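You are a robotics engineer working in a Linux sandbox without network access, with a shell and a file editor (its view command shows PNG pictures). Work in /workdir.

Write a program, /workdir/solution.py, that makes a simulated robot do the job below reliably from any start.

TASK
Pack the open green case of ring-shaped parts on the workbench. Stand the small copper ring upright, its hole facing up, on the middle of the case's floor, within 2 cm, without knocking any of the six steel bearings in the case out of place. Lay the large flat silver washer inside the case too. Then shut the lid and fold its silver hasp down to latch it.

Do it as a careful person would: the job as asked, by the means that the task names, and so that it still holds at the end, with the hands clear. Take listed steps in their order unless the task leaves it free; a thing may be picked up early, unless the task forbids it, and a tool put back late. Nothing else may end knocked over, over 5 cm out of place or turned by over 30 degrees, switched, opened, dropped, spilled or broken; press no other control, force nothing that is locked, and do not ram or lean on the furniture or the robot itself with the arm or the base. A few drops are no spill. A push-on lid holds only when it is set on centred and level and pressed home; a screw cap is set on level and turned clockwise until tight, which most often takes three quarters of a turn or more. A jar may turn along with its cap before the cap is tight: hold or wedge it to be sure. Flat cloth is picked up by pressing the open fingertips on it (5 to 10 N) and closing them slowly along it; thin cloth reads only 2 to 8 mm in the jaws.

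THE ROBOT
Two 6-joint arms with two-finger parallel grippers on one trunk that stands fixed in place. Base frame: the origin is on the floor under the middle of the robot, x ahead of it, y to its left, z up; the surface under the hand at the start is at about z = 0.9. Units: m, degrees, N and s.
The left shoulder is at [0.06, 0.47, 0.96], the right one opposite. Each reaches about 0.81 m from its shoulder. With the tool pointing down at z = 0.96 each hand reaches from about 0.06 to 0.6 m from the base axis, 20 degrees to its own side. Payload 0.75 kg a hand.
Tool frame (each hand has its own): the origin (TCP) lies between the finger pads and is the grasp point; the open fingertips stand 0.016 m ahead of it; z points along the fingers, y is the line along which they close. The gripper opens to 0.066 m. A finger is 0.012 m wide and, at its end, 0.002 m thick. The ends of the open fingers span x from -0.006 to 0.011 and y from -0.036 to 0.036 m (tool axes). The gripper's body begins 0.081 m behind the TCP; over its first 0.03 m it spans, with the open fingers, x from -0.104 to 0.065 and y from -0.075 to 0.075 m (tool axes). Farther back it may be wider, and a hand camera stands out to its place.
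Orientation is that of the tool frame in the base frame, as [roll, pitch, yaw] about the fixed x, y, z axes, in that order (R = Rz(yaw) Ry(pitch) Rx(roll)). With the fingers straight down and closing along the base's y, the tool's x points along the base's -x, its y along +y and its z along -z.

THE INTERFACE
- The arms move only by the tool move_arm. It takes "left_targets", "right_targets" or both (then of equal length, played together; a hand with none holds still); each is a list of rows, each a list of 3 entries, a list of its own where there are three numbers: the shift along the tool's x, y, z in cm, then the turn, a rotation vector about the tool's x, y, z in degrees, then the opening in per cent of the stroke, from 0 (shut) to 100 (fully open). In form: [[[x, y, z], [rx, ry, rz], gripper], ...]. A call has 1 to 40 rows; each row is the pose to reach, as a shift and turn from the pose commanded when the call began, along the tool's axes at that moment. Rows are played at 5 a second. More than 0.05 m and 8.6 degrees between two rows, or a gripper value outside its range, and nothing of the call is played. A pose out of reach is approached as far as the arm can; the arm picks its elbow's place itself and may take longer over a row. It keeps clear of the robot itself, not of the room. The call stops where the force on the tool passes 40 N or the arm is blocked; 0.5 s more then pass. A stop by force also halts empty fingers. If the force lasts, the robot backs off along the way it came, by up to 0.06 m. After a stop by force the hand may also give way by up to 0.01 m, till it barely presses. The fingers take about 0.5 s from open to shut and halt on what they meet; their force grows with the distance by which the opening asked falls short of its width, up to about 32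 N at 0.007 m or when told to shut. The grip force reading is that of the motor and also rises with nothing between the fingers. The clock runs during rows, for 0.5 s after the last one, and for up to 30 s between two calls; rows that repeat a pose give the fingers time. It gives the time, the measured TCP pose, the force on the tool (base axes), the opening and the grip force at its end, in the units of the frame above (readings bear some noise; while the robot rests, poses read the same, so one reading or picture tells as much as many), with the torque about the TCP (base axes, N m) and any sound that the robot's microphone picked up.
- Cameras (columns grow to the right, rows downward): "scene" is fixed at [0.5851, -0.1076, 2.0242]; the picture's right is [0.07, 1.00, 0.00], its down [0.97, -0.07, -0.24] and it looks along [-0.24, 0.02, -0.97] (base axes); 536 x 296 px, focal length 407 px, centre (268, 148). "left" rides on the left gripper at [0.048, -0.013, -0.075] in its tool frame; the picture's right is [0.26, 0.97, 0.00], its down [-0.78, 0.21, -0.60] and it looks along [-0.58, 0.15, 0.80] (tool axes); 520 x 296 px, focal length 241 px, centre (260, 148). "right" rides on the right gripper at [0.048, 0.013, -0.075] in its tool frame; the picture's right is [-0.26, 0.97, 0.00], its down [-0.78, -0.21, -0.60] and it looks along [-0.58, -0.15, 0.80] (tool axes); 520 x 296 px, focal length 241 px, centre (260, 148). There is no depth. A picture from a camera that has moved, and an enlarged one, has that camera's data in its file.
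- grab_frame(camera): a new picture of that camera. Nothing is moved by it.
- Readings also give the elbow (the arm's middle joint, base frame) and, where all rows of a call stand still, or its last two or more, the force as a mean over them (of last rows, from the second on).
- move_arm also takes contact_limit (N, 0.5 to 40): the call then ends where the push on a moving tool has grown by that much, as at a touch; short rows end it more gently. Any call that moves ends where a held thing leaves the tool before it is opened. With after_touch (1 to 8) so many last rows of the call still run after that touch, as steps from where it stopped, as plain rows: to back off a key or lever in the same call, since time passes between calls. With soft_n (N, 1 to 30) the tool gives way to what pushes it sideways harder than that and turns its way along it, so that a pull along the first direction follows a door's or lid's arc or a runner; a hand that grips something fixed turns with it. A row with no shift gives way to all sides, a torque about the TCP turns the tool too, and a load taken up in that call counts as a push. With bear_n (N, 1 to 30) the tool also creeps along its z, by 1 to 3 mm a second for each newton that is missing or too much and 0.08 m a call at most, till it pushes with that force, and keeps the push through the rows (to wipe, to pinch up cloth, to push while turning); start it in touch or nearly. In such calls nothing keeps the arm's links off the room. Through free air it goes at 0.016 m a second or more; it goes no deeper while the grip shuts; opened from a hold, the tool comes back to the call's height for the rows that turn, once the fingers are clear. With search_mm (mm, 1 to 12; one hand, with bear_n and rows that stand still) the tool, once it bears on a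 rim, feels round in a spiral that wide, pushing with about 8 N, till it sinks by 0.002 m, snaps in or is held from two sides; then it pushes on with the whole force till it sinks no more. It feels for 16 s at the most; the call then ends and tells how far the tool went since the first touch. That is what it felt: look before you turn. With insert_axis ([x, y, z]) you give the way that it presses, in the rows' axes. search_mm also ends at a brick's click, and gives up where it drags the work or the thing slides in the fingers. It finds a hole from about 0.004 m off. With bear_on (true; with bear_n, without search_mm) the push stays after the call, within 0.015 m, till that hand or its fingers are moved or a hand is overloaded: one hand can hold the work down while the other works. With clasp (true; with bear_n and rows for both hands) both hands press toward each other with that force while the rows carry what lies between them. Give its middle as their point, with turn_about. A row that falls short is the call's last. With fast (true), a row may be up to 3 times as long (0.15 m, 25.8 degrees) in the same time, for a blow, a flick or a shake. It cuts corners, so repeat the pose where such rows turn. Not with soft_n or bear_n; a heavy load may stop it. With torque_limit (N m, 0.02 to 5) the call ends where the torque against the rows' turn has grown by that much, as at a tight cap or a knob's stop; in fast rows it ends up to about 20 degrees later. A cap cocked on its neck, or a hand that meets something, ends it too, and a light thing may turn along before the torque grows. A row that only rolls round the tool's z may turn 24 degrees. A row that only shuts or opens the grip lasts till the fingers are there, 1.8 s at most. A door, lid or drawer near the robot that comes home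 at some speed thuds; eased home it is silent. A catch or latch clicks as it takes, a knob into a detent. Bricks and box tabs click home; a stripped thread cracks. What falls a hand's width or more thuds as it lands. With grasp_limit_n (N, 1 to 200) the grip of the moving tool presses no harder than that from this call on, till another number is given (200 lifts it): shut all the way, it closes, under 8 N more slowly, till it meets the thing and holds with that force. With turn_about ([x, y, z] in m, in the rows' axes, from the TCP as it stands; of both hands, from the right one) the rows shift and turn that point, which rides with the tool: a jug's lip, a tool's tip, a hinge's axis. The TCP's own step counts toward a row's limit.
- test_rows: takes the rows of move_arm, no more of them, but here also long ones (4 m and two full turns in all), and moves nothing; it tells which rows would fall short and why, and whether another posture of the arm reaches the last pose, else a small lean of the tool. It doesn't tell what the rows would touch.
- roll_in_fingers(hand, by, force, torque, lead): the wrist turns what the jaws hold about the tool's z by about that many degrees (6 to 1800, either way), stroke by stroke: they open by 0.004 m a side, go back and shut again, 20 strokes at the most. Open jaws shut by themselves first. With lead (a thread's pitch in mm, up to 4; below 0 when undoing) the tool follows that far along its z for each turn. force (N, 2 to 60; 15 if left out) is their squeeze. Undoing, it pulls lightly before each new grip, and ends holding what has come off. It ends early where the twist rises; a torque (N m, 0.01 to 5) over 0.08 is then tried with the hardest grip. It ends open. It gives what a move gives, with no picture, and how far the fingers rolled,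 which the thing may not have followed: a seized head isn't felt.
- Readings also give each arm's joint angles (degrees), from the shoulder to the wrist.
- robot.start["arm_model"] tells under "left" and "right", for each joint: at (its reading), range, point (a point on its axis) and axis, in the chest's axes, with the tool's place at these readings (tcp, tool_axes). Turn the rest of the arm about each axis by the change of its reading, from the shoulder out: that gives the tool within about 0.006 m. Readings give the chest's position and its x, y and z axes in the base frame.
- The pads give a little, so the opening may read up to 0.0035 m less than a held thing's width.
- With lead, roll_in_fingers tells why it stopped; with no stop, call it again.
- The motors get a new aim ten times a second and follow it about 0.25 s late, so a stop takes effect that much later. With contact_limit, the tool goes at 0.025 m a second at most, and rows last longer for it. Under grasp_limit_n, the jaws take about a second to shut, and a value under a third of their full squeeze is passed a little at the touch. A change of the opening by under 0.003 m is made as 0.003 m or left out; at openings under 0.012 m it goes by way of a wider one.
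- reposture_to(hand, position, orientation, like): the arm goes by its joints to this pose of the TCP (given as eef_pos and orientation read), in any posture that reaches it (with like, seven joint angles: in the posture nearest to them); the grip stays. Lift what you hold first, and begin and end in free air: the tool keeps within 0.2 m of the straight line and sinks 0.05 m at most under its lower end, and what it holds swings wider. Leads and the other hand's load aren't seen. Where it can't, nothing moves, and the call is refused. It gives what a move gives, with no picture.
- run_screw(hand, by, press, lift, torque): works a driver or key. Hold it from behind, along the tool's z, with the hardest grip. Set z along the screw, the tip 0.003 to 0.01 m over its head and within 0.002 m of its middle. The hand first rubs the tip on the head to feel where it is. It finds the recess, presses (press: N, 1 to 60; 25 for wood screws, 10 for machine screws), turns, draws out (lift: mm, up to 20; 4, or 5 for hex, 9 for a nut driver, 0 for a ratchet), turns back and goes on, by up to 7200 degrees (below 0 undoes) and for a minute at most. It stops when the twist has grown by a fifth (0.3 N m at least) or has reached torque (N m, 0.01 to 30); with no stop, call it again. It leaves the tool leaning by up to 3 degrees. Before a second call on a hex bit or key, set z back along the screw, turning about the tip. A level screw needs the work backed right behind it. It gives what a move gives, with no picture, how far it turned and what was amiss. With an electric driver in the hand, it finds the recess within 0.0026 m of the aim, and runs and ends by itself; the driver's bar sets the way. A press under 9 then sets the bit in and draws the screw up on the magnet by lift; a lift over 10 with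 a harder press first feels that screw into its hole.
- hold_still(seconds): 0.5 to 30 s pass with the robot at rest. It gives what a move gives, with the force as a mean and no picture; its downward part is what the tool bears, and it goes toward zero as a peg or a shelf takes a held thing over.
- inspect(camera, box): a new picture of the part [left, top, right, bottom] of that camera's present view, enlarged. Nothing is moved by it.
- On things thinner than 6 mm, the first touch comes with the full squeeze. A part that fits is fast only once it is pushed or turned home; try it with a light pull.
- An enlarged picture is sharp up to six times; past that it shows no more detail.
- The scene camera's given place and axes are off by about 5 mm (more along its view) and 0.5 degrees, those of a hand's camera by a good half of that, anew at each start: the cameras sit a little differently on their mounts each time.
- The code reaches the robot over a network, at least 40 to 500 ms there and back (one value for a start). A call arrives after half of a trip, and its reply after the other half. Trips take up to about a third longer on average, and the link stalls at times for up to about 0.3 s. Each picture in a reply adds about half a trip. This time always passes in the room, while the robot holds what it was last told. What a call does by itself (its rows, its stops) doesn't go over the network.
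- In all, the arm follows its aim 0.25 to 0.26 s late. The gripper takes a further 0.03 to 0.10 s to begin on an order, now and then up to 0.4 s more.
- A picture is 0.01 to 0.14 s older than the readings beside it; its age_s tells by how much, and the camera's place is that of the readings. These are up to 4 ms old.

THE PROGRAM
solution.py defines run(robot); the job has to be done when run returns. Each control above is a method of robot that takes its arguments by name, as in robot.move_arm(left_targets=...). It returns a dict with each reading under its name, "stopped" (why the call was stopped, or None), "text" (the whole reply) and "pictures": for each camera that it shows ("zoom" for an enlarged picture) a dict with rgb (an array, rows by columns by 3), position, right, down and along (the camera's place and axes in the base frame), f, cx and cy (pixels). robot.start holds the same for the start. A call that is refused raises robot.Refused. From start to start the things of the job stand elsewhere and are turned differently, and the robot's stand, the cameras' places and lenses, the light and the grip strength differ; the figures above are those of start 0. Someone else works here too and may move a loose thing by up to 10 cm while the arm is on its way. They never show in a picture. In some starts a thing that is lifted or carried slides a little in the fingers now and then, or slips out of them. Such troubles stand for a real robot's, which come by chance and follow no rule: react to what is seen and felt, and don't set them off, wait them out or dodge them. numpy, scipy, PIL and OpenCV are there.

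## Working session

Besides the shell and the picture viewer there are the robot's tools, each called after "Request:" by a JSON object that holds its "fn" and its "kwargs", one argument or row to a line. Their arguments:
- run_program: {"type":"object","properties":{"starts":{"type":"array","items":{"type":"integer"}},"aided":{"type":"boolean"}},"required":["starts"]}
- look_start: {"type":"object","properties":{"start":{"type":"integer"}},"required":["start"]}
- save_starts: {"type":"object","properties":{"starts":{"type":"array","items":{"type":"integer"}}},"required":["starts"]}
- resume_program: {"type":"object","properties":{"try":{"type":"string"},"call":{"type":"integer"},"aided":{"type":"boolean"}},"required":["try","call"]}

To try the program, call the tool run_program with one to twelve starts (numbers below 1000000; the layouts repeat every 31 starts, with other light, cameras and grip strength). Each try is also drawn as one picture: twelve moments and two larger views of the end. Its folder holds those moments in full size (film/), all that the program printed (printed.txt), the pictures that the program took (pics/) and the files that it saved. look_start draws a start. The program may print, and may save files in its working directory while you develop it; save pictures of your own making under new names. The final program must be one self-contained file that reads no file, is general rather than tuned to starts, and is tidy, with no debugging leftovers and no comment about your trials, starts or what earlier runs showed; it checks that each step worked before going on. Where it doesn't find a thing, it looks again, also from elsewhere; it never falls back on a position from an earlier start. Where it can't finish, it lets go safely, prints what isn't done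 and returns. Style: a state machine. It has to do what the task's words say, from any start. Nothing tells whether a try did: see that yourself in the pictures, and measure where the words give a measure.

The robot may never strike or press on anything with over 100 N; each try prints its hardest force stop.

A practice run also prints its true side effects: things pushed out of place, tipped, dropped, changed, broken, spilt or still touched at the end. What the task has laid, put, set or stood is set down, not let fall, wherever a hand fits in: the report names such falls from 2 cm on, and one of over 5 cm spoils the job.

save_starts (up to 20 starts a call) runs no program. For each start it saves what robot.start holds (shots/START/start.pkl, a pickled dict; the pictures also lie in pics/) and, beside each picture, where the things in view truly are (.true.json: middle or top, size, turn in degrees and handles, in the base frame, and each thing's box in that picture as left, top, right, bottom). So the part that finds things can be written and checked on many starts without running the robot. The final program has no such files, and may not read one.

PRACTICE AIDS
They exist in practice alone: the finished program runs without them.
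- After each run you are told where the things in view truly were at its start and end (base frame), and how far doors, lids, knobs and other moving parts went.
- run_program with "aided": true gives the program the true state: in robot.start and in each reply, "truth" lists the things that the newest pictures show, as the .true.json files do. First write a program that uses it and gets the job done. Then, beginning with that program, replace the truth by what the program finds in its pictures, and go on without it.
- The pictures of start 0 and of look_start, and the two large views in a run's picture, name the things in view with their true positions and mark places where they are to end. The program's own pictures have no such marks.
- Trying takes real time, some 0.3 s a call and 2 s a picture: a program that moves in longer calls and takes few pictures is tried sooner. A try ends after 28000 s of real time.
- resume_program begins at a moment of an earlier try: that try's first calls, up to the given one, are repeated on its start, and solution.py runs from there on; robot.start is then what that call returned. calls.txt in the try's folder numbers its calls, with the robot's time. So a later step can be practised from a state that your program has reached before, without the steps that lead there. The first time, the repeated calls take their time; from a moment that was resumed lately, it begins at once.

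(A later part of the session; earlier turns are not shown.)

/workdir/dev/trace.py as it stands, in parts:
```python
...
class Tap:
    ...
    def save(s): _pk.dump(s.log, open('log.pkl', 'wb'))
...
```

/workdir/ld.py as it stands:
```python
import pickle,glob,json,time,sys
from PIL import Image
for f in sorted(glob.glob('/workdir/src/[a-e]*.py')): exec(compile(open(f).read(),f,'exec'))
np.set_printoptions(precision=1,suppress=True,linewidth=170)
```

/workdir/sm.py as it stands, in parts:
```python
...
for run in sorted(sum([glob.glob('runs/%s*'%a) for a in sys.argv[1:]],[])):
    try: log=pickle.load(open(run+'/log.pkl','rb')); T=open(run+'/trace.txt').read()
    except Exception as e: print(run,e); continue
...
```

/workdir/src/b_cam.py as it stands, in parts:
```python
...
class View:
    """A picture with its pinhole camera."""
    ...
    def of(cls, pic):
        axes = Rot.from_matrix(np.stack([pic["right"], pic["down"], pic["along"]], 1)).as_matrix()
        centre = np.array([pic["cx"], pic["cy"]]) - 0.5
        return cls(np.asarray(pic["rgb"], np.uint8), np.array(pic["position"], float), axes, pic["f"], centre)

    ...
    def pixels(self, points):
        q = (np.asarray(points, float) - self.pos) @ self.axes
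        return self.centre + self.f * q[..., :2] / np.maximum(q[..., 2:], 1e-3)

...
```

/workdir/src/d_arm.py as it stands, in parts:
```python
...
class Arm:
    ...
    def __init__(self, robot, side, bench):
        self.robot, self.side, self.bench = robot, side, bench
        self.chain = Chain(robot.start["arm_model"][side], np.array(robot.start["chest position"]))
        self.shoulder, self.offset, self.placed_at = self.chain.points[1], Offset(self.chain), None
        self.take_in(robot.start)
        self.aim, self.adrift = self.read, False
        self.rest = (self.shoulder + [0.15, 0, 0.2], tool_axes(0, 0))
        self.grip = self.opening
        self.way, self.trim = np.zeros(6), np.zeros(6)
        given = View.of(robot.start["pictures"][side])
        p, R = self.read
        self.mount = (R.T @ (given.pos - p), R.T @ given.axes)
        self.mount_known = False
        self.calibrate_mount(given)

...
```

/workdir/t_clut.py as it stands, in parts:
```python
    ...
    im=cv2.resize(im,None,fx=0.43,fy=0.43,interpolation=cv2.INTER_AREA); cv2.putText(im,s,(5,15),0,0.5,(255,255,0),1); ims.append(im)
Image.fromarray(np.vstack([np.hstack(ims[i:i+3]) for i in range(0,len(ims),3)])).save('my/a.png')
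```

Request:
{"fn": "run_program", "kwargs": {
  "starts": [0,2,3,4,5,6],
  "aided": true
}}

```text
start 0: the program ran to its end; ended at 270 s after 132 calls; force stops 0; side effects: none; picture: runs/015_start0/film.png
truly, at the start (base frame, m): bearing case top [0.45, 0.05, 0.905], turned -90.0 degrees; ball bearing middle [0.41, 0.05, 0.908], turned -87.0 degrees; ball bearing middle [0.485, 0.05, 0.908], turned -95.0 degrees; fender washer middle [0.54, 0.244, 0.901], turned -72.0 degrees; bearing case lid middle [0.57, 0.049, 1.027], turned to 110.0 degrees (shut 0.0, open 110.0); bearing case hasp middle [0.606, 0.05, 1.125], turned to 80.0 degrees (shut 0.0, open 80.0); brass knob middle [0.4, -0.28, 0.913], turned 0.0 degrees; moisture meter switch middle [0.577, 0.421, 0.93], slid to -0.0 (shut 0.0, open 0.012); moisture meter middle [0.569, 0.468, 0.913], turned 100.0 degrees; cordless driver chuck middle [0.63, 0.276, 1.094], turned to -0.0 degrees (shut 0.0, open 360.0); started nail middle [0.62, -0.35, 0.975], slid to 0.0 (shut 0.0, open 0.025); walnut serving board middle [0.63, -0.56, 0.91], turned 90.0 degrees; bar clamp middle [0.6, 0.759, 0.912], turned 0.0 degrees; ball bearing middle [0.41, 0.13, 0.908], turned -93.0 degrees; shelf beam middle [0.62, -0.27, 0.93], turned 90.0 degrees
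truly, at the end (base frame, m): fender washer middle [0.448, 0.097, 0.906], turned -114.0 degrees; bearing case lid middle [0.448, 0.049, 0.954], turned to -0.0 degrees (shut 0.0, open 110.0); bearing case hasp middle [0.343, 0.049, 0.955], turned to 79.6 degrees (shut 0.0, open 80.0); brass knob middle [0.4, -0.28, 0.913], turned 0.0 degrees; moisture meter switch middle [0.577, 0.421, 0.93], slid to -0.0 (shut 0.0, open 0.012); moisture meter middle [0.569, 0.468, 0.913], turned 100.0 degrees
truly, parts that move: bearing case lid turns from 0 (shut) to 110 (open) degrees: 110 at the start, -0 to 110 on the way, -0 at the end; bearing case hasp turns from 0 (shut) to 80 (open) degrees: 80 at the start, 79.6 to 80 on the way, 79.6 at the end; moisture meter switch slides from 0 (shut) to 12 (open) mm: -0 at the start, -0 to -0 on the way, -0 at the end; cordless driver chuck turns from 0 (shut) to 360 (open) degrees: -0 at the start, -0 to -0 on the way, -0 at the end; started nail slides from 0 (shut) to 25 (open) mm: 0 at the start, 0 to 0 on the way, 0 at the end; old nail slides from 0 (shut) to 25 (open) mm: 16 at the start, 16 to 16 on the way, 16 at the end
Not done (it did not work in several tries): shut the lid, latch the hasp

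start 2: the program ran to its end; ended at 459 s after 250 calls; force stops 0; side effects: none; picture: runs/015_start2/film.png
truly, at the start (base frame, m): copper ferrule middle [0.413, -0.134, 0.908], turned 14.0 degrees; bearing case top [0.45, 0.05, 0.905], turned -90.0 degrees; ball bearing middle [0.41, 0.05, 0.908], turned -87.0 degrees; ball bearing middle [0.485, 0.05, 0.908], turned -95.0 degrees; fender washer middle [0.515, 0.219, 0.901], turned 140.0 degrees; bearing case lid middle [0.57, 0.049, 1.027], turned to 110.0 degrees (shut 0.0, open 110.0); bearing case hasp middle [0.606, 0.05, 1.125], turned to 80.0 degrees (shut 0.0, open 80.0); brass knob middle [0.4, -0.28, 0.913], turned 0.0 degrees; moisture meter switch middle [0.577, 0.421, 0.93], slid to -0.0 (shut 0.0, open 0.012); moisture meter middle [0.569, 0.468, 0.913], turned 100.0 degrees; started nail middle [0.62, -0.35, 0.975], slid to 0.0 (shut 0.0, open 0.025); cordless driver chuck middle [0.63, 0.276, 1.094], turned to -0.0 degrees (shut 0.0, open 360.0); walnut serving board middle [0.63, -0.56, 0.91], turned 90.0 degrees; ball bearing middle [0.41, 0.13, 0.908], turned -93.0 degrees; bar clamp middle [0.6, 0.759, 0.912], turned 0.0 degrees; north top bench drawer middle [0.479, 0.545, 0.77], slid to 0.0 (shut 0.0, open 0.38)
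truly, at the end (base frame, m): copper ferrule middle [0.454, 0.055, 0.913], turned -85.0 degrees; bearing case top [0.454, 0.051, 0.905], turned -89.0 degrees; ball bearing middle [0.488, 0.051, 0.908], turned -94.0 degrees; fender washer middle [0.452, 0.001, 0.906], turned -113.0 degrees; bearing case lid middle [0.453, 0.05, 0.954], turned to -0.0 degrees (shut 0.0, open 110.0); bearing case hasp middle [0.348, 0.05, 0.955], turned to 79.6 degrees (shut 0.0, open 80.0); brass knob middle [0.4, -0.28, 0.913], turned 0.0 degrees; moisture meter switch middle [0.577, 0.421, 0.93], slid to -0.0 (shut 0.0, open 0.012); moisture meter middle [0.569, 0.468, 0.913], turned 100.0 degrees
truly, parts that move: bearing case lid turns from 0 (shut) to 110 (open) degrees: 110 at the start, -0 to 110 on the way, -0 at the end; bearing case hasp turns from 0 (shut) to 80 (open) degrees: 80 at the start, 79.6 to 80 on the way, 79.6 at the end; moisture meter switch slides from 0 (shut) to 12 (open) mm: -0 at the start, -0 to -0 on the way, -0 at the end; started nail slides from 0 (shut) to 25 (open) mm: 0 at the start, 0 to 0 on the way, 0 at the end; cordless driver chuck turns from 0 (shut) to 360 (open) degrees: -0 at the start, -0 to -0 on the way, -0 at the end; north top bench drawer slides from 0 (shut) to 380 (open) mm: 0 at the start, 0 to 0 on the way, 0 at the end; centre top bench drawer slides from 0 (shut) to 380 (open) mm: 0 at the start, 0 to 0 on the way, 0 at the end; battery pack release lever turns from 0 (shut) to 45 (open) degrees: -0 at the start, -0 to -0 on the way, -0 at the end
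Not done (it did not work in several tries): shut the lid, latch the hasp

start 3: the program ran to its end; ended at 277 s after 221 calls; force stops 0; side effects: copper ferrule tipped; picture: runs/015_start3/film.png
truly, at the start (base frame, m): copper ferrule middle [0.465, -0.08, 0.908], turned 126.0 degrees; bearing case top [0.45, 0.1, 0.905], turned -90.0 degrees; ball bearing middle [0.41, 0.1, 0.908], turned -87.0 degrees; ball bearing middle [0.485, 0.1, 0.908], turned -95.0 degrees; fender washer middle [0.373, 0.439, 0.901], turned 110.0 degrees; bearing case lid middle [0.57, 0.099, 1.027], turned to 110.0 degrees (shut 0.0, open 110.0); bearing case hasp middle [0.606, 0.1, 1.125], turned to 80.0 degrees (shut 0.0, open 80.0); brass knob middle [0.4, -0.23, 0.913], turned 0.0 degrees; moisture meter switch middle [0.577, 0.471, 0.93], slid to -0.0 (shut 0.0, open 0.012); cordless driver chuck middle [0.63, 0.326, 1.094], turned to -0.0 degrees (shut 0.0, open 360.0); moisture meter middle [0.569, 0.518, 0.913], turned 100.0 degrees; ball bearing middle [0.41, 0.18, 0.908], turned -93.0 degrees; walnut serving board middle [0.63, -0.51, 0.91], turned 90.0 degrees; ball bearing middle [0.485, 0.18, 0.908], turned -95.0 degrees; cordless driver trigger middle [0.684, 0.316, 1.051], slid to -0.0 (shut 0.0, open 0.008); cordless driver direction switch middle [0.691, 0.319, 1.07], slid to 0.0 (shut 0.0, open 0.008)
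truly, at the end (base frame, m): copper ferrule middle [0.391, -0.006, 0.914], turned -9.0 degrees; bearing case top [0.45, 0.1, 0.905], turned -90.0 degrees; ball bearing middle [0.41, 0.099, 0.908], turned -87.0 degrees; ball bearing middle [0.485, 0.1, 0.908], turned -95.0 degrees; fender washer middle [0.373, 0.439, 0.901], turned 110.0 degrees; bearing case lid middle [0.57, 0.099, 1.027], turned to 110.0 degrees (shut 0.0, open 110.0); bearing case hasp middle [0.607, 0.1, 1.125], turned to 80.0 degrees (shut 0.0, open 80.0); brass knob middle [0.4, -0.23, 0.913], turned 0.0 degrees; ball bearing middle [0.41, 0.179, 0.908], turned -93.0 degrees; moisture meter middle [0.569, 0.518, 0.913], turned 100.0 degrees
truly, parts that move: bearing case lid turns from 0 (shut) to 110 (open) degrees: 110 at the start, 110 to 110 on the way, 110 at the end; bearing case hasp turns from 0 (shut) to 80 (open) degrees: 80 at the start, 80 to 80 on the way, 80 at the end; moisture meter switch slides from 0 (shut) to 12 (open) mm: -0 at the start, -0 to -0 on the way, -0 at the end; cordless driver chuck turns from 0 (shut) to 360 (open) degrees: -0 at the start, -0 to -0 on the way, -0 at the end; cordless driver trigger slides from 0 (shut) to 8 (open) mm: -0 at the start, -0 to -0 on the way, -0 at the end; cordless driver direction switch slides from 0 (shut) to 8 (open) mm: 0 at the start, 0 to 0 on the way, 0 at the end; old nail slides from 0 (shut) to 25 (open) mm: 16 at the start, 16 to 16 on the way, 16 at the end; started nail slides from 0 (shut) to 25 (open) mm: 0 at the start, 0 to 0 on the way, 0 at the end
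Not done (the ring was not found): stand the ring in the case, lay the washer in the case, shut the lid, latch the hasp

start 4: the program ran to its end; ended at 296 s after 134 calls; force stops 0; side effects: none; picture: runs/015_start4/film.png
truly, at the start (base frame, m): bearing case top [0.45, 0.15, 0.905], turned -90.0 degrees; ball bearing middle [0.41, 0.15, 0.908], turned -87.0 degrees; ball bearing middle [0.485, 0.15, 0.908], turned -95.0 degrees; fender washer middle [0.339, 0.331, 0.901], turned 44.0 degrees; bearing case lid middle [0.57, 0.149, 1.027], turned to 110.0 degrees (shut 0.0, open 110.0); bearing case hasp middle [0.606, 0.15, 1.125], turned to 80.0 degrees (shut 0.0, open 80.0); cordless driver chuck middle [0.63, 0.376, 1.094], turned to -0.0 degrees (shut 0.0, open 360.0); moisture meter switch middle [0.577, 0.521, 0.93], slid to -0.0 (shut 0.0, open 0.012); ball bearing middle [0.41, 0.23, 0.908], turned -93.0 degrees; moisture meter middle [0.569, 0.568, 0.913], turned 100.0 degrees; ball bearing middle [0.485, 0.23, 0.908], turned -95.0 degrees; brass knob middle [0.4, -0.18, 0.913], turned 0.0 degrees; cordless driver trigger middle [0.684, 0.366, 1.051], slid to -0.0 (shut 0.0, open 0.008); walnut serving board middle [0.63, -0.46, 0.91], turned 90.0 degrees; bearing case middle [0.45, 0.15, 0.924], turned -90.0 degrees; cordless driver middle [0.72, 0.36, 1.035], turned 170.0 degrees
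truly, at the end (base frame, m): copper ferrule middle [0.449, 0.15, 0.913], turned -94.0 degrees; bearing case top [0.45, 0.15, 0.905], turned -90.0 degrees; ball bearing middle [0.41, 0.149, 0.908], turned -87.0 degrees; ball bearing middle [0.485, 0.15, 0.908], turned -95.0 degrees; fender washer middle [0.449, 0.199, 0.906], turned -24.0 degrees; bearing case lid middle [0.449, 0.149, 0.954], turned to -0.0 degrees (shut 0.0, open 110.0); bearing case hasp middle [0.345, 0.149, 0.955], turned to 79.8 degrees (shut 0.0, open 80.0); brass knob middle [0.4, -0.18, 0.913], turned 0.0 degrees; cordless driver chuck middle [0.63, 0.376, 1.094], turned to -0.0 degrees (shut 0.0, open 360.0); moisture meter switch middle [0.577, 0.521, 0.93], slid to -0.0 (shut 0.0, open 0.012); ball bearing middle [0.485, 0.23, 0.908], turned -95.0 degrees
truly, parts that move: bearing case lid turns from 0 (shut) to 110 (open) degrees: 110 at the start, -0 to 110 on the way, -0 at the end; bearing case hasp turns from 0 (shut) to 80 (open) degrees: 80 at the start, 79.8 to 80 on the way, 79.8 at the end; cordless driver chuck turns from 0 (shut) to 360 (open) degrees: -0 at the start, -0 to -0 on the way, -0 at the end; moisture meter switch slides from 0 (shut) to 12 (open) mm: -0 at the start, -0 to -0 on the way, -0 at the end; cordless driver trigger slides from 0 (shut) to 8 (open) mm: -0 at the start, -0 to -0 on the way, -0 at the end; north top bench drawer slides from 0 (shut) to 380 (open) mm: 0 at the start, 0 to 0 on the way, 0 at the end; old nail slides from 0 (shut) to 25 (open) mm: 16 at the start, 16 to 16 on the way, 16 at the end; started nail slides from 0 (shut) to 25 (open) mm: 0 at the start, 0 to 0 on the way, 0 at the end
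Not done (it did not work in several tries): shut the lid, latch the hasp

start 5: the program ran to its end; ended at 127 s after 84 calls; force stops 0; side effects: copper ferrule tipped; picture: runs/015_start5/film.png
truly, at the start (base frame, m): copper ferrule middle [0.545, -0.212, 0.908], turned -100.0 degrees; bearing case top [0.45, 0.05, 0.905], turned -90.0 degrees; ball bearing middle [0.41, 0.05, 0.908], turned -87.0 degrees; ball bearing middle [0.485, 0.05, 0.908], turned -95.0 degrees; fender washer middle [0.31, 0.265, 0.901], turned -68.0 degrees; bearing case lid middle [0.57, 0.049, 1.027], turned to 110.0 degrees (shut 0.0, open 110.0); bearing case hasp middle [0.606, 0.05, 1.125], turned to 80.0 degrees (shut 0.0, open 80.0); brass knob middle [0.4, -0.28, 0.913], turned 0.0 degrees; moisture meter switch middle [0.577, 0.421, 0.93], slid to -0.0 (shut 0.0, open 0.012); moisture meter middle [0.569, 0.468, 0.913], turned 100.0 degrees; walnut serving board middle [0.63, -0.56, 0.91], turned 90.0 degrees; bar clamp middle [0.6, 0.759, 0.912], turned 0.0 degrees; ball bearing middle [0.41, 0.13, 0.908], turned -93.0 degrees; shelf beam middle [0.62, -0.27, 0.93], turned 90.0 degrees; cordless driver direction switch middle [0.691, 0.269, 1.07], slid to 0.0 (shut 0.0, open 0.008)
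truly, at the end (base frame, m): copper ferrule middle [0.39, -0.037, 0.914], turned -64.0 degrees; bearing case top [0.448, 0.058, 0.905], turned -92.0 degrees; ball bearing middle [0.408, 0.058, 0.908], turned -89.0 degrees; ball bearing middle [0.483, 0.056, 0.908], turned -97.0 degrees; fender washer middle [0.31, 0.265, 0.901], turned -68.0 degrees; bearing case lid middle [0.568, 0.052, 1.027], turned to 110.0 degrees (shut 0.0, open 110.0); bearing case hasp middle [0.604, 0.051, 1.125], turned to 80.0 degrees (shut 0.0, open 80.0); brass knob middle [0.4, -0.28, 0.913], turned 0.0 degrees; moisture meter middle [0.569, 0.468, 0.913], turned 100.0 degrees
truly, parts that move: bearing case lid turns from 0 (shut) to 110 (open) degrees: 110 at the start, 110 to 110 on the way, 110 at the end; bearing case hasp turns from 0 (shut) to 80 (open) degrees: 80 at the start, 80 to 80 on the way, 80 at the end; moisture meter switch slides from 0 (shut) to 12 (open) mm: -0 at the start, -0 to -0 on the way, -0 at the end; cordless driver direction switch slides from 0 (shut) to 8 (open) mm: 0 at the start, 0 to 0 on the way, 0 at the end; started nail slides from 0 (shut) to 25 (open) mm: 0 at the start, 0 to 0 on the way, 0 at the end; old nail slides from 0 (shut) to 25 (open) mm: 16 at the start, 16 to 16 on the way, 16 at the end; north top bench drawer slides from 0 (shut) to 380 (open) mm: 0 at the start, 0 to 0 on the way, 0 at the end; cordless driver chuck turns from 0 (shut) to 360 (open) degrees: -0 at the start, -0 to -0 on the way, -0 at the end
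Not done (the ring was not found): stand the ring in the case, lay the washer in the case, shut the lid, latch the hasp

start 6: the program ran to its end; ended at 178 s after 116 calls; force stops 0; side effects: none; picture: runs/015_start6/film.png
truly, at the start (base frame, m): copper ferrule middle [0.347, -0.271, 0.908], turned 159.0 degrees; bearing case top [0.45, -0.05, 0.905], turned -90.0 degrees; ball bearing middle [0.485, -0.05, 0.908], turned -95.0 degrees; fender washer middle [0.487, 0.198, 0.901], turned 56.0 degrees; bearing case lid middle [0.57, -0.051, 1.027], turned to 110.0 degrees (shut 0.0, open 110.0); bearing case hasp middle [0.606, -0.05, 1.125], turned to 80.0 degrees (shut 0.0, open 80.0); brass knob middle [0.4, -0.38, 0.913], turned 0.0 degrees; started nail middle [0.62, -0.45, 0.975], slid to 0.0 (shut 0.0, open 0.025); bar clamp middle [0.6, 0.659, 0.912], turned 0.0 degrees; moisture meter middle [0.569, 0.368, 0.913], turned 100.0 degrees; moisture meter switch middle [0.577, 0.321, 0.93], slid to -0.0 (shut 0.0, open 0.012); bar clamp jaw middle [0.555, 0.656, 0.912], slid to -0.0 (shut 0.0, open 0.16); shelf beam middle [0.62, -0.37, 0.93], turned 90.0 degrees; bar clamp pad middle [0.547, 0.69, 0.912], slid to 0.0 (shut 0.0, open 0.024); ball bearing middle [0.41, -0.13, 0.908], turned -95.0 degrees; cordless driver chuck middle [0.63, 0.176, 1.094], turned to -0.0 degrees (shut 0.0, open 360.0)
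truly, at the end (base frame, m): bearing case lid middle [0.444, -0.051, 0.954], turned to -0.0 degrees (shut 0.0, open 110.0); bearing case hasp middle [0.355, -0.047, 0.94], turned to 0.7 degrees (shut 0.0, open 80.0); brass knob middle [0.4, -0.38, 0.913], turned 0.0 degrees; bar clamp middle [0.6, 0.659, 0.912], turned 0.0 degrees; moisture meter middle [0.569, 0.368, 0.913], turned 100.0 degrees
truly, parts that move: bearing case lid turns from 0 (shut) to 110 (open) degrees: 110 at the start, -0 to 110 on the way, -0 at the end; bearing case hasp turns from 0 (shut) to 80 (open) degrees: 80 at the start, 0.7 to 80 on the way, 0.7 at the end; started nail slides from 0 (shut) to 25 (open) mm: 0 at the start, 0 to 0 on the way, 0 at the end; moisture meter switch slides from 0 (shut) to 12 (open) mm: -0 at the start, -0 to -0 on the way, -0 at the end; bar clamp jaw slides from 0 (shut) to 160 (open) mm: -0 at the start, -0 to -0 on the way, -0 at the end; bar clamp pad slides from 0 (shut) to 24 (open) mm: 0 at the start, 0 to 0 on the way, 0 at the end; cordless driver chuck turns from 0 (shut) to 360 (open) degrees: -0 at the start, -0 to -0 on the way, -0 at the end; centre top bench drawer slides from 0 (shut) to 380 (open) mm: 0 at the start, 0 to 0 on the way, 0 at the end
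Done: the ring and the washer are in the case, the lid is shut and the hasp is latched.
```

```bash
cd /workdir && python sm.py 015; echo; grep -n "shut_lid\|find_case" runs/015_start0/trace.txt | tail -14 | cut -c1-120; echo; grep -v "sightings.*\[\]\| look " runs/015_start5/trace.txt | sed -n '14,60p' | cut -c1-165
```

```text
015_start0 t270 n133 plans 3 slip 0 miss 1 stops 0 nolook 0 lid 5 latch 0 (([-1.,  0.]), 913, 0) (([-1., 47.]), 906, 0) bear 0 case [-1.  0.] | Not done (it did not work in several tries): shut the lid, latch the hasp
015_start2 t459 n251 plans 9 slip 2 miss 2 stops 5 nolook 3 lid 5 latch 0 (([0., 4.]), 913, 0) (([ -3., -50.]), 906, 180) bear 2 case [4. 1.] | Not done (it did not work in several tries): shut the lid, latch the hasp
015_start3 t277 n222 plans 9 slip 0 miss 3 stops 6 nolook 1 lid 0 latch 0 (([ -59., -106.]), 914, 90) (([-77., 339.]), 901, 0) bear 1 case [0. 0.] | Not done (the ring was not found): stand the ring in the case, lay the washer in the case, shut the lid, latch the hasp
015_start4 t296 n135 plans 3 slip 0 miss 0 stops 0 nolook 0 lid 5 latch 0 (([-1.,  0.]), 913, 0) (([-1., 49.]), 906, 0) bear 1 case [0. 0.] | Not done (it did not work in several tries): shut the lid, latch the hasp
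015_start5 t127 n85 plans 2 slip 0 miss 0 stops 3 nolook 0 lid 0 latch 0 (([-55., -97.]), 914, 90) (([-145.,  202.]), 901, 0) bear 2 case [-2.  8.] | Not done (the ring was not found): stand the ring in the case, lay the washer in the case, shut the lid, latch the hasp
015_start6 t178 n117 plans 3 slip 0 miss 1 stops 0 nolook 0 lid 1 latch 1 (([1., 1.]), 913, 0) (([-1., 46.]), 906, 0) bear 0 case [-6. -1.] | ok

136:86 t129 find_case Case([454.8  62. ] -0.3 109.0)
146:92 t152 shut_lid shut_lid
147:93 t152 find_case Case([453.3  63.7] -0.1 92.6)
150:96 t160 find_case Case([453.2  63.7] -0.1 94.3)
156:102 t181 shut_lid shut_lid
157:103 t181 find_case Case([453.3  63.7] -0.1 94.6)
160:106 t189 find_case Case([453.3  63.7] -0.1 97.0)
166:112 t210 shut_lid shut_lid
167:113 t210 find_case Case([453.2  63.7] -0.1 102.9)
170:116 t218 find_case Case([453.4  63.7] -0.1 92.6)
176:122 t240 shut_lid shut_lid
177:123 t240 find_case Case([453.2  63.7] -0.1 94.9)
180:126 t248 find_case Case([452.9  62.7] -0.2 -3.5)
186:132 t270 shut_lid shut_lid

   = truth 15 bearing case ([450, 50, 924], '', 0)
15 t14 move l True to [ 300.   272.4 1010. ] err [1.  0.4 1. ] 0.7 F [-8.5  8.5 -3.9] open 66.0
17 t17 move l True to [ 210.1  470.  1159.8] err [ 0.8 -1.   1.4] 0.4 F [ 2.3 -1.3 -5.8] open 66.0
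18 t20 move r True to [ 300.  -167.6 1010. ] err [ 0.9 -1.3  1.2] 0.7 F [ -8.4 -12.7  -3.9] open 66.0
20 t24 move r True to [ 210.1 -470.  1159.8] err [ 1.6  3.5 -0.7] 0.4 F [ 2.1  1.4 -8.6] open 66.0
20 t24 survey place_ring
21 t24 find_case Case([451.2  52.1] 0.7 109.2)
22 t24 sightings ring [Part([ 546.3 -209.5  900. ] None 1.22)]
22 t24 plan Plan(8.1 right [180 -25] [165 -25] [300. -20. 900.])
23 t33 move r True to [ 538.8 -209.5  986. ] err [-0.5 -0.5  0.8] 0.6 F [-19.8 -11.3  -6.5] open 38.0
25 t35 move r True to [ 538.8 -209.5  945.2] err [ 1.  -0.9  2.6] 0.5 F [3.6 2.5 7. ] open 38.0
26 t35 sightings ring [Part([ 546.8 -209.8  900. ] None 1.42)]
27 t38 move r True to [ 539.3 -209.8  921.2] err [ 1.6 -2.2  3.2] 0.7 F [3.3 2.8 6.1] open 38.0
   = truth 28 copper ferrule ([545, -215, 908], '', 0)
28 t39 set_grip open 18.6
28 t39 take 0.0028243551825196667
   = truth 29 copper ferrule ([547, -218, 968], '', 1)
29 t41 move r True to [ 541.  -212.8  986. ] err [ 1.8 -2.7 -2.7] 1.0 F [-0.1 -0.2 -8.5] open 18.6
   = truth 30 copper ferrule ([297, -24, 968], '', 0)
30 t45 move r True to [292.7 -18.  986. ] err [ 1.2 -1.2 -2.4] 0.9 F [ -6.2 -21.   -5.6] open 18.6
   = truth 31 copper ferrule ([297, -24, 923], '', 0)
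31 t46 move r True to [292.7 -18.  938. ] err [ 1.5 -1.   0.8] 0.9 F [0.6 3.7 7.4] open 18.6
   = truth 32 copper ferrule ([299, -24, 908], '', 0)
32 t48 move r True to [292.7 -18.  918. ] err [ 3.  -1.1  4. ] 1.4 F [ 2.5 13.4 15.4] open 17.9
33 t50 set_grip open 27.9
33 t50 set_down True
34 t52 move r True to [294.7 -18.6 986. ] err [ 1.5 -0.7 -6.6] 1.3 F [  0.4  -0.7 -10. ] open 27.9
35 t57 move r True to [ 210.1 -470.  1159.8] err [-0.6  2.2  0.1] 0.6 F [ -3.8   2.3 -11.5] open 27.9
35 t57 place_ring place_ring
36 t57 find_case Case([451.3  52.1] 0.6 109.3)
37 t57 sightings ring [Part([299.3 -22.8 900. ] None 1.84)]
37 t57 plan Plan(0.9 left [300  18] [345  18] [451.3  52.1 905. ])
38 t63 move l True to [299.1 -22.5 986. ] err [ 1.   3.  -0.9] 0.6 F [-8.3 18.8 -4.7] open 38.0
40 t65 move l True to [299.1 -22.5 947.7] err [1.6 1.7 0.8] 0.6 F [ 2.9 -3.   5.9] open 38.0
41 t65 sightings ring [Part([299.4 -23.5 900. ] None 0.99)]
42 t67 move l True to [299.2 -23.2 947.7] err [-0.4 -1.   0.3] 0.2 F [-7.2 18.4 -2.8] open 38.0
43 t69 move l True to [299.2 -23.2 923.7] err [-1.5 -1.2  0.3] 0.3 F [ 2.  -2.9  5.9] open 38.0
   = truth 44 copper ferrule ([296, -25, 908], '', 0)
44 t70 set_grip open 17.8
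44 t70 take -3.824195049773049e-05
   = truth 45 copper ferrule ([295, -25, 968], '', 0)
45 t72 move l True to [297.4 -24.7 986. ] err [-1.7 -0.4 -2.6] 0.2 F [ 1.  -0.1 -8.8] open 17.8
   = truth 46 copper ferrule ([365, -61, 971], '', 2)
   ! 46 ['left hand out of reach, approached as far as the arm can: row 9 (row 9: the arm is stretched; short by 0.02 m and 3.0 degrees)']
46 t75 move l False to [452.3 -77.8 986. ] err [-86.3  16.7   0.7] 22.7 F [-4.2  9.2 -0.3] open 17.8
   = truth 47 copper ferrule ([364, -60, 963], '', 1)
   = truth 48 copper ferrule ([366, -59, 971], '', 1)/workdir/sm.py:22: SyntaxWarning: invalid escape sequence '\w'
  print(run[5:],'t%.0f n%d'%(t,len(log)),'plans',len(re.findall(' plan ',T)),'slip',T.count('left the tool'),'miss',T.count('take None'),'stops',len(re.findall('stopped|out of reach|REFUSED',T))-T.count('left the tool'),'nolook',len(re.findall('look \w+ False',T)),'lid',T.count('shut_lid shut_lid'),'latch',len(re.findall(r' latch \w+\n',T)),s,'|',open(run+'/printed.txt').read().strip().replace('Done: the ring and the washer are in the case, the lid is shut and the hasp is latched.','ok')[-200:])
```

```bash
cd /workdir && sed -i "s/re.findall('look \\\\w+ False'/re.findall(r'look \\\\w+ False'/" sm.py; grep -v "sightings.*\[\]\| look " runs/015_start5/trace.txt | sed -n '61,84p' | cut -c1-165; echo ---- ; for s in 0 6; do grep -B12 -A6 "take None" runs/015_start$s/trace.txt | grep -v "sightings.*\[\]\| look " | cut -c1-150; echo; done
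```

```text
   ! 48 ['left hand out of reach, approached as far as the arm can: row 1 (row 1: the arm is stretched; short by 0.012 m and 3.0 degrees)']
48 t77 move l False to [452.3 -77.8 986. ] err [-84.7  18.8  -0.5] 20.2 F [-3.   6.4  1.4] open 17.8
48 t77 set_down False
   = truth 49 copper ferrule ([369, -62, 956], '', 1)
49 t80 move l True to [367.7 -59.  919.7] err [ 3.2 -2.9 50.3] 5.0 F [  8.  -15.9  22.7] open 17.9
   = truth 50 copper ferrule ([369, -63, 956], '', 0)
   ! 50 ['left hand out of reach, approached as far as the arm can: row 1 (row 1: the arm is stretched; short by 0.0 m and 3.0 degrees)']
50 t81 set_grip open 27.8
   = truth 51 copper ferrule ([370, -63, 956], '', 0)
51 t82 move l True to [370.8 -62.  986. ] err [  0.1   0.1 -22.3] 1.1 F [ 10.7 -21.2  10.3] open 27.9
   = truth 53 copper ferrule ([390, -37, 914], '', 90)
53 t88 move l True to [ 210.1  470.  1159.8] err [0.7 1.4 0.6] 0.4 F [ 1.4 -1.8 -8.4] open 27.8
53 t88 place_ring place_ring
54 t88 find_case Case([449.4  59.9] -1.8 109.1)
   = truth 63 bearing case ([448, 58, 924], '', 0)
63 t94 move l True to [ 300.   399.5 1070. ] err [-1.9 -0.9  0.7] 0.2 F [0.6 0.6 6.5] open 65.8
65 t96 move l True to [ 380.  376. 1070.] err [-1.5 -0.5 -2.1] 0.5 F [-10.3   4.6  -5.5] open 65.8
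67 t99 move l True to [ 380.  235. 1070.] err [-1.5  1.4 -3. ] 0.3 F [-9.7 10.6 -7.6] open 65.8
69 t102 move l True to [ 300.   211.5 1070. ] err [-0.9  0.2 -3.3] 0.4 F [ 2.8 -2.1 -5.6] open 65.8
71 t104 move l True to [ 340.    70.5 1070. ] err [-0.2  1.  -2.3] 0.6 F [-9.  17.4 -9. ] open 65.8
73 t109 move l True to [ 210.1  470.  1159.8] err [ 0.  -0.4 -2.4] 0.5 F [ 1.3 -1.6 -7.8] open 65.8
74 t111 move r True to [ 300.  -399.5 1070. ] err [-0.2 -2.7  2.4] 0.7 F [ 0.7 -1.6  7.1] open 65.9
76 t114 move r True to [ 380. -376. 1070.] err [-2.1 -2.6  1.6] 0.6 F [-11.8  -6.1  -6.8] open 65.9
78 t117 move r True to [ 380. -235. 1070.] err [-1.2 -3.1  2.1] 0.7 F [-10.6  -9.7  -9.3] open 65.9
----
19 t25 move r True to [ 209.9 -470.  1160. ] err [ 0.9 -0.  -1.9] 0.1 F [ -1.4   1.5 -11.1] open 66.0
19 t25 survey place_ring
20 t25 find_case Case([456.   61.8] -0.6 109.1)
21 t25 sightings ring [Part([ 490.9 -211.4  900. ] None 1.42)]
21 t25 plan Plan(4.4 right [345  35] [75 35] [456.   61.8 905. ])
22 t30 move r True to [ 487.3 -210.4  986. ] err [-1.3 -0.7  0.5] 0.4 F [-15.2 -10.4  -2. ] open 38.0
   = truth 24 copper ferrule ([489, -302, 908], '', 0)
24 t33 move r True to [ 487.3 -210.4  947.7] err [ 1.  -1.6  2.7] 0.8 F [2.5 3.  7.5] open 38.0
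25 t33 take None
26 t35 move r True to [ 487.8 -212.2  986. ] err [ 0.9 -1.9 -0.6] 0.3 F [-1.2 -0.2 -9.7] open 38.0
27 t39 move r True to [ 209.9 -470.  1160. ] err [ 0.8  1.2 -0.8] 0.5 F [  2.1   1.6 -10.7] open 38.0
27 t39 place_ring place_ring
28 t39 find_case Case([456.1  61.8] -0.6 109.0)

20 t23 move r True to [ 209.8 -469.9 1159.9] err [0.3 0.2 0.6] 0.6 F [ 1.3  1.2 -9.5] open 66.1
20 t23 survey place_ring
21 t23 find_case Case([448.7 -49.3] 0.4 109.5)
22 t23 sightings ring [Part([ 346.2 -271.2  900. ] None 1.65)]
22 t23 plan Plan(1.0 right [30 18] [30 18] [448.7 -49.3 905. ])
23 t27 move r True to [ 345.9 -271.4  986. ] err [-0.2 -1.7  0.6] 0.3 F [-8.6 -7.7 -2.7] open 38.1
   = truth 25 copper ferrule ([394, -230, 908], '', 1)
25 t29 move r True to [ 345.9 -271.4  947.7] err [-0.2 -0.7  1. ] 0.4 F [0.8 0.7 7.3] open 38.1
   = truth 26 copper ferrule ([422, -209, 908], '', 0)
26 t29 take None
27 t31 move r True to [ 345.9 -272.5  986. ] err [ 0.3  0.6 -0.5] 0.3 F [ 2.  -0.3 -9.3] open 38.1
28 t34 move r True to [ 209.8 -469.9 1159.9] err [-2.   0.4 -2.8] 0.5 F [ 1.9  1.4 -7.5] open 38.1
28 t34 place_ring place_ring
29 t34 find_case Case([448.7 -49.4] 0.4 109.5)
```

```bash
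cd /workdir && grep -v "sightings.*\[\]\| look \|find_case\|truth.*case" runs/015_start2/trace.txt | grep -v "move . True.*err \[ *-\?[0-2]\.[0-9]* *-\?[0-2]\." | sed -n '12,125p' | cut -c1-150
```

```text
25 t36 sightings ring [Part([ 425.8 -136.8  900. ] None 1.15)]
   = truth 28 copper ferrule ([412, -133, 908], '', 0)
28 t41 set_grip open 18.2
28 t41 take -0.0009825019603344476
   = truth 29 copper ferrule ([383, -137, 909], '', 90)
   ! 29 ['stopped in row 6 (right hand): the held thing left the tool; the commanded pose is now the measured one']
29 t44 move r False to [ 421.2 -139.6  986. ] err [-1.   1.5 -1.5] 0.2 F [-0.1 -0.4 -2.2] open 0.0
29 t44 set_down False
31 t49 place_ring place_ring
36 t49 sightings ring [Part([ 399.1 -138.7  900. ] 95 0.00)]
40 t49 sightings ring [Part([ 396.8 -139.   900. ] 12 0.00)]
40 t49 plan Plan(2.4 right [12. 35.] [165 -31] [320. -20. 900.])
41 t58 move r True to [ 393.2 -139.8  986. ] err [-1.4 -3.1 -2.5] 0.9 F [ -7.1 -11.3  -1.4] open 38.0
44 t61 take None
46 t67 place_ring place_ring
50 t67 sightings ring [Part([ 395.2 -139.5  900. ] 111 0.00)]
54 t67 sightings ring [Part([ 396.8 -139.2  900. ] 12 0.00)]
54 t67 plan Plan(2.4 right [12. 35.] [165 -31] [320. -20. 900.])
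   = truth 60 copper ferrule ([384, -136, 909], '', 90)
60 t83 set_grip open 17.5
60 t83 take -0.0019567912424062195
   = truth 61 copper ferrule ([380, -136, 970], '', 90)
61 t85 move r True to [ 393.  -139.4  986. ] err [-3.4  0.4 -4. ] 0.5 F [ 0.9 -1.1 -9.7] open 17.5
   = truth 62 copper ferrule ([306, -19, 973], '', 25)
   = truth 63 copper ferrule ([305, -18, 921], '', 25)
   = truth 64 copper ferrule ([305, -19, 911], '', 24)
   = truth 65 copper ferrule ([301, -17, 908], '', 0)
65 t97 set_grip open 27.7
65 t97 set_down True
67 t106 place_ring place_ring
69 t106 sightings ring [Part([315.4 -20.6 900. ] None 0.85)]
69 t106 plan Plan(0.8 left [315  18] [345  18] [464.1  47.5 905. ])
70 t113 move l True to [315.2 -20.4 986. ] err [ 3.8  2.  -4.3] 0.7 F [-7.3 17.2 -3.4] open 38.0
72 t115 move l True to [315.2 -20.4 947.7] err [ 5.9  2.8 -1.8] 0.8 F [ 1.6 -2.1  4.6] open 38.0
73 t115 sightings ring [Part([315.5 -20.5 900. ] None 0.92)]
   = truth 76 copper ferrule ([300, -19, 908], '', 0)
76 t121 set_grip open 18.6
76 t121 take -0.001062782886306901
   = truth 77 copper ferrule ([298, -20, 967], '', 1)
   = truth 78 copper ferrule ([336, -41, 967], '', 9)
   ! 78 ['left hand out of reach, approached as far as the arm can: row 5 (row 5: the arm is stretched; short by 0.004 m and 1.0 degrees)']
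78 t125 move l False to [463.4 -82.4 986. ] err [-112.8   34.3   -3.9] 22.5 F [-8.  20.9 -4.9] open 18.6
   = truth 79 copper ferrule ([335, -41, 960], '', 10)
   = truth 80 copper ferrule ([341, -45, 968], '', 8)
   ! 80 ['left hand out of reach, approached as far as the arm can: row 1 (row 1: the arm is stretched; short by 0.016 m and 4.0 degrees)']
80 t127 move l False to [463.4 -82.4 986. ] err [-108.6   31.6   -2.6] 20.6 F [-3.1  8.1  0.7] open 18.6
80 t127 set_down False
   = truth 81 copper ferrule ([342, -45, 909], '', 8)
   = truth 82 copper ferrule ([342, -44, 908], '', 0)
82 t132 set_grip open 28.5
85 t140 place_ring place_ring
89 t140 sightings ring [Part([355.4 -47.  900. ] None 0.67)]
90 t140 sightings ring [Part([354.9 -46.8 900. ] None 0.45)]
94 t140 sightings ring [Part([355.1 -46.9 900. ] None 0.93)]
94 t140 plan Plan(2.1 left [345  18] [345  18] [465.7  48.5 905. ])
95 t150 move l True to [354.8 -46.8 986. ] err [ 0.6  4.  -3.4] 0.6 F [-10.8  27.8  -7.5] open 37.6
97 t153 move l True to [354.8 -46.8 947.7] err [ 0.9  3.5 -1.5] 0.7 F [ 1.8 -3.8  6. ] open 37.6
98 t153 sightings ring [Part([356.1 -47.1 900. ] None 0.88)]
   = truth 102 copper ferrule ([341, -47, 908], '', 0)
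102 t160 set_grip open 18.6
102 t160 take -0.006015294362642698
   = truth 103 copper ferrule ([337, -50, 973], '', 0)
103 t162 move l True to [354.2 -49.9 986. ] err [-3.6 -3.4 -3.4] 0.4 F [-10.7  27.4  -8. ] open 17.9
   = truth 104 copper ferrule ([357, -61, 972], '', 1)
   ! 104 ['left hand out of reach, approached as far as the arm can: row 2 (row 2: the arm is stretched; short by 0.024 m and 0.0 degrees)']
104 t163 move l False to [465.3 -81.4 986. ] err [-95.1  16.4  -4.2] 1.3 F [-3.9  5.9  1.2] open 17.9
   = truth 105 copper ferrule ([357, -61, 964], '', 1)
   = truth 106 copper ferrule ([357, -62, 963], '', 1)
   ! 106 ['left hand out of reach, approached as far as the arm can: row 1 (row 1: the arm is stretched; short by 0.024 m and 1.0 degrees)']
106 t165 move l False to [465.3 -81.4 986. ] err [-95.1  16.2 -12.9] 1.2 F [-4.8 11.5 -1.5] open 17.9
106 t165 set_down False
   = truth 107 copper ferrule ([356, -63, 913], '', 0)
   = truth 108 copper ferrule ([356, -63, 908], '', 0)
108 t169 set_grip open 27.4
   ! 109 ['left hand out of reach, approached as far as the arm can: row 5 (row 5: the arm is stretched; short by 0.007 m and 0.0 degrees)']
109 t171 move l False to [369.2 -66.3 986. ] err [-0.4  1.1 -3.9] 0.5 F [-7.3 17.6 -2.7] open 27.7
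111 t177 place_ring place_ring
115 t177 sightings ring [Part([370.  -66.2 900. ] None 0.69), Part([259.2 -88.6 900. ] None 0.32)]
116 t177 sightings ring [Part([369.7 -65.9 900. ] None 0.73)]
120 t177 sightings ring [Part([369.6 -66.1 900. ] None 1.01)]
120 t177 plan Plan(5.8 right [ 0 35] [75 35] [468.7  49.1 905. ])
124 t190 sightings ring [Part([370.  -64.8 900. ] None 0.66)]
   = truth 126 copper ferrule ([357, -64, 908], '', 0)
126 t194 set_grip open 18.6
126 t194 take -0.003176292187457519
   = truth 127 copper ferrule ([356, -64, 968], '', 1)
   = truth 128 copper ferrule ([459, -76, 969], '', 0)
   = truth 131 copper ferrule ([458, 55, 969], '', 0)
131 t205 move r True to [467.7  45.6 986. ] err [ 3.4  0.5 -4.8] 0.7 F [-19.8 -24.   -6.9] open 17.9
   = truth 132 copper ferrule ([455, 56, 924], '', 0)
   = truth 133 copper ferrule ([455, 56, 913], '', 1)
   = truth 134 copper ferrule ([455, 56, 913], '', 0)
134 t211 set_grip open 27.7
134 t211 set_down True
136 t219 place_ring place_ring
138 t219 sightings ring [Part([468.6  52.1 905. ] None 1.08)]
138 t219 place_ring place_washer
140 t219 sightings washer [Part([527.9 213.4 900. ] None 9.78)]
140 t219 plan Plan(7.3 left [300  35] [270  35] [465.7   2.3 905. ])
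144 t228 sightings washer [Part([528.9 214.4 900. ] None 2.93)]
146 t231 sightings washer [Part([528.9 214.4 900. ] None 3.17)]
   = truth 149 fender washer ([516, 219, 901], '', 0)
149 t236 set_grip open 32.3
149 t236 take -0.002929497213248755
   = truth 150 fender washer ([517, 222, 965], '', 0)
   = truth 151 fender washer ([408, 200, 901], '', 180)
   ! 151 ['stopped in row 10 (left hand): the held thing left the tool; the commanded pose is now the measured one']
151 t242 move l False to [463.9 182.1 986. ] err [-32.8  -1.5  -2.4] 0.2 F [ 8.4 -3.1  4.7] open 0.0
151 t242 set_down False
153 t247 place_washer place_washer
157 t247 sightings washer [Part([421.7 197.1 900. ] None 3.90)]
162 t247 sightings washer [Part([421.7 195.1 900. ] None 3.20)]
162 t247 plan Plan(3.4 left [270  30] [270  30] [465.2   3.1 905. ])
163 t259 move l True to [421.7 197.4 986. ] err [-2.4  4.  -4.3] 0.9 F [-12.    6.3  -0.8] open 51.7
```

```bash
cd /workdir && cat > crop.py <<'E'
exec(open('ld.py').read())
# crop.py name run:idx,idx ...  -> crops about the true place of the thing
name=sys.argv[1]; ims=[]
for a in sys.argv[2:]:
    run,idx=a.split(':'); log=pickle.load(open(glob.glob('runs/'+run)[0]+'/log.pkl','rb'))
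    idx=[j for t in idx.split(',') for j in (range(*map(int,t.split('-'))) if '-' in t else [int(t)])]
    for i in idx:
        r=log[i][2]
        for c,p in r.get('pictures',{}).items():
            t=[t for t in r['truth'] if name in t['name']]
            if not t: continue
            v=View.of(p); P=np.array(t[0]['centre']); u=v.pixels(P); w=0.045*v.f/np.linalg.norm(P-v.pos)
            M=np.array([[100/w,0,100-u[0]*100/w],[0,100/w,100-u[1]*100/w]]); b=cv2.warpAffine(v.rgb,M,(200,200),flags=cv2.INTER_CUBIC)
            cv2.putText(b,f"{run[-2:]} {i} y{t[0]['yaw']:.0f} t{t[0]['tilt']}",(3,12),0,0.42,(255,255,0),1); ims.append(b)
while len(ims)%7: ims.append(np.zeros_like(ims[0]))
Image.fromarray(np.vstack([np.hstack(ims[i:i+7]) for i in range(0,len(ims),7)])).save('my/a.png')
E
python crop.py ferrule 015_start2:32-60 015_start5:54-85 015_start3:190-222
```

```text
(no output)
```

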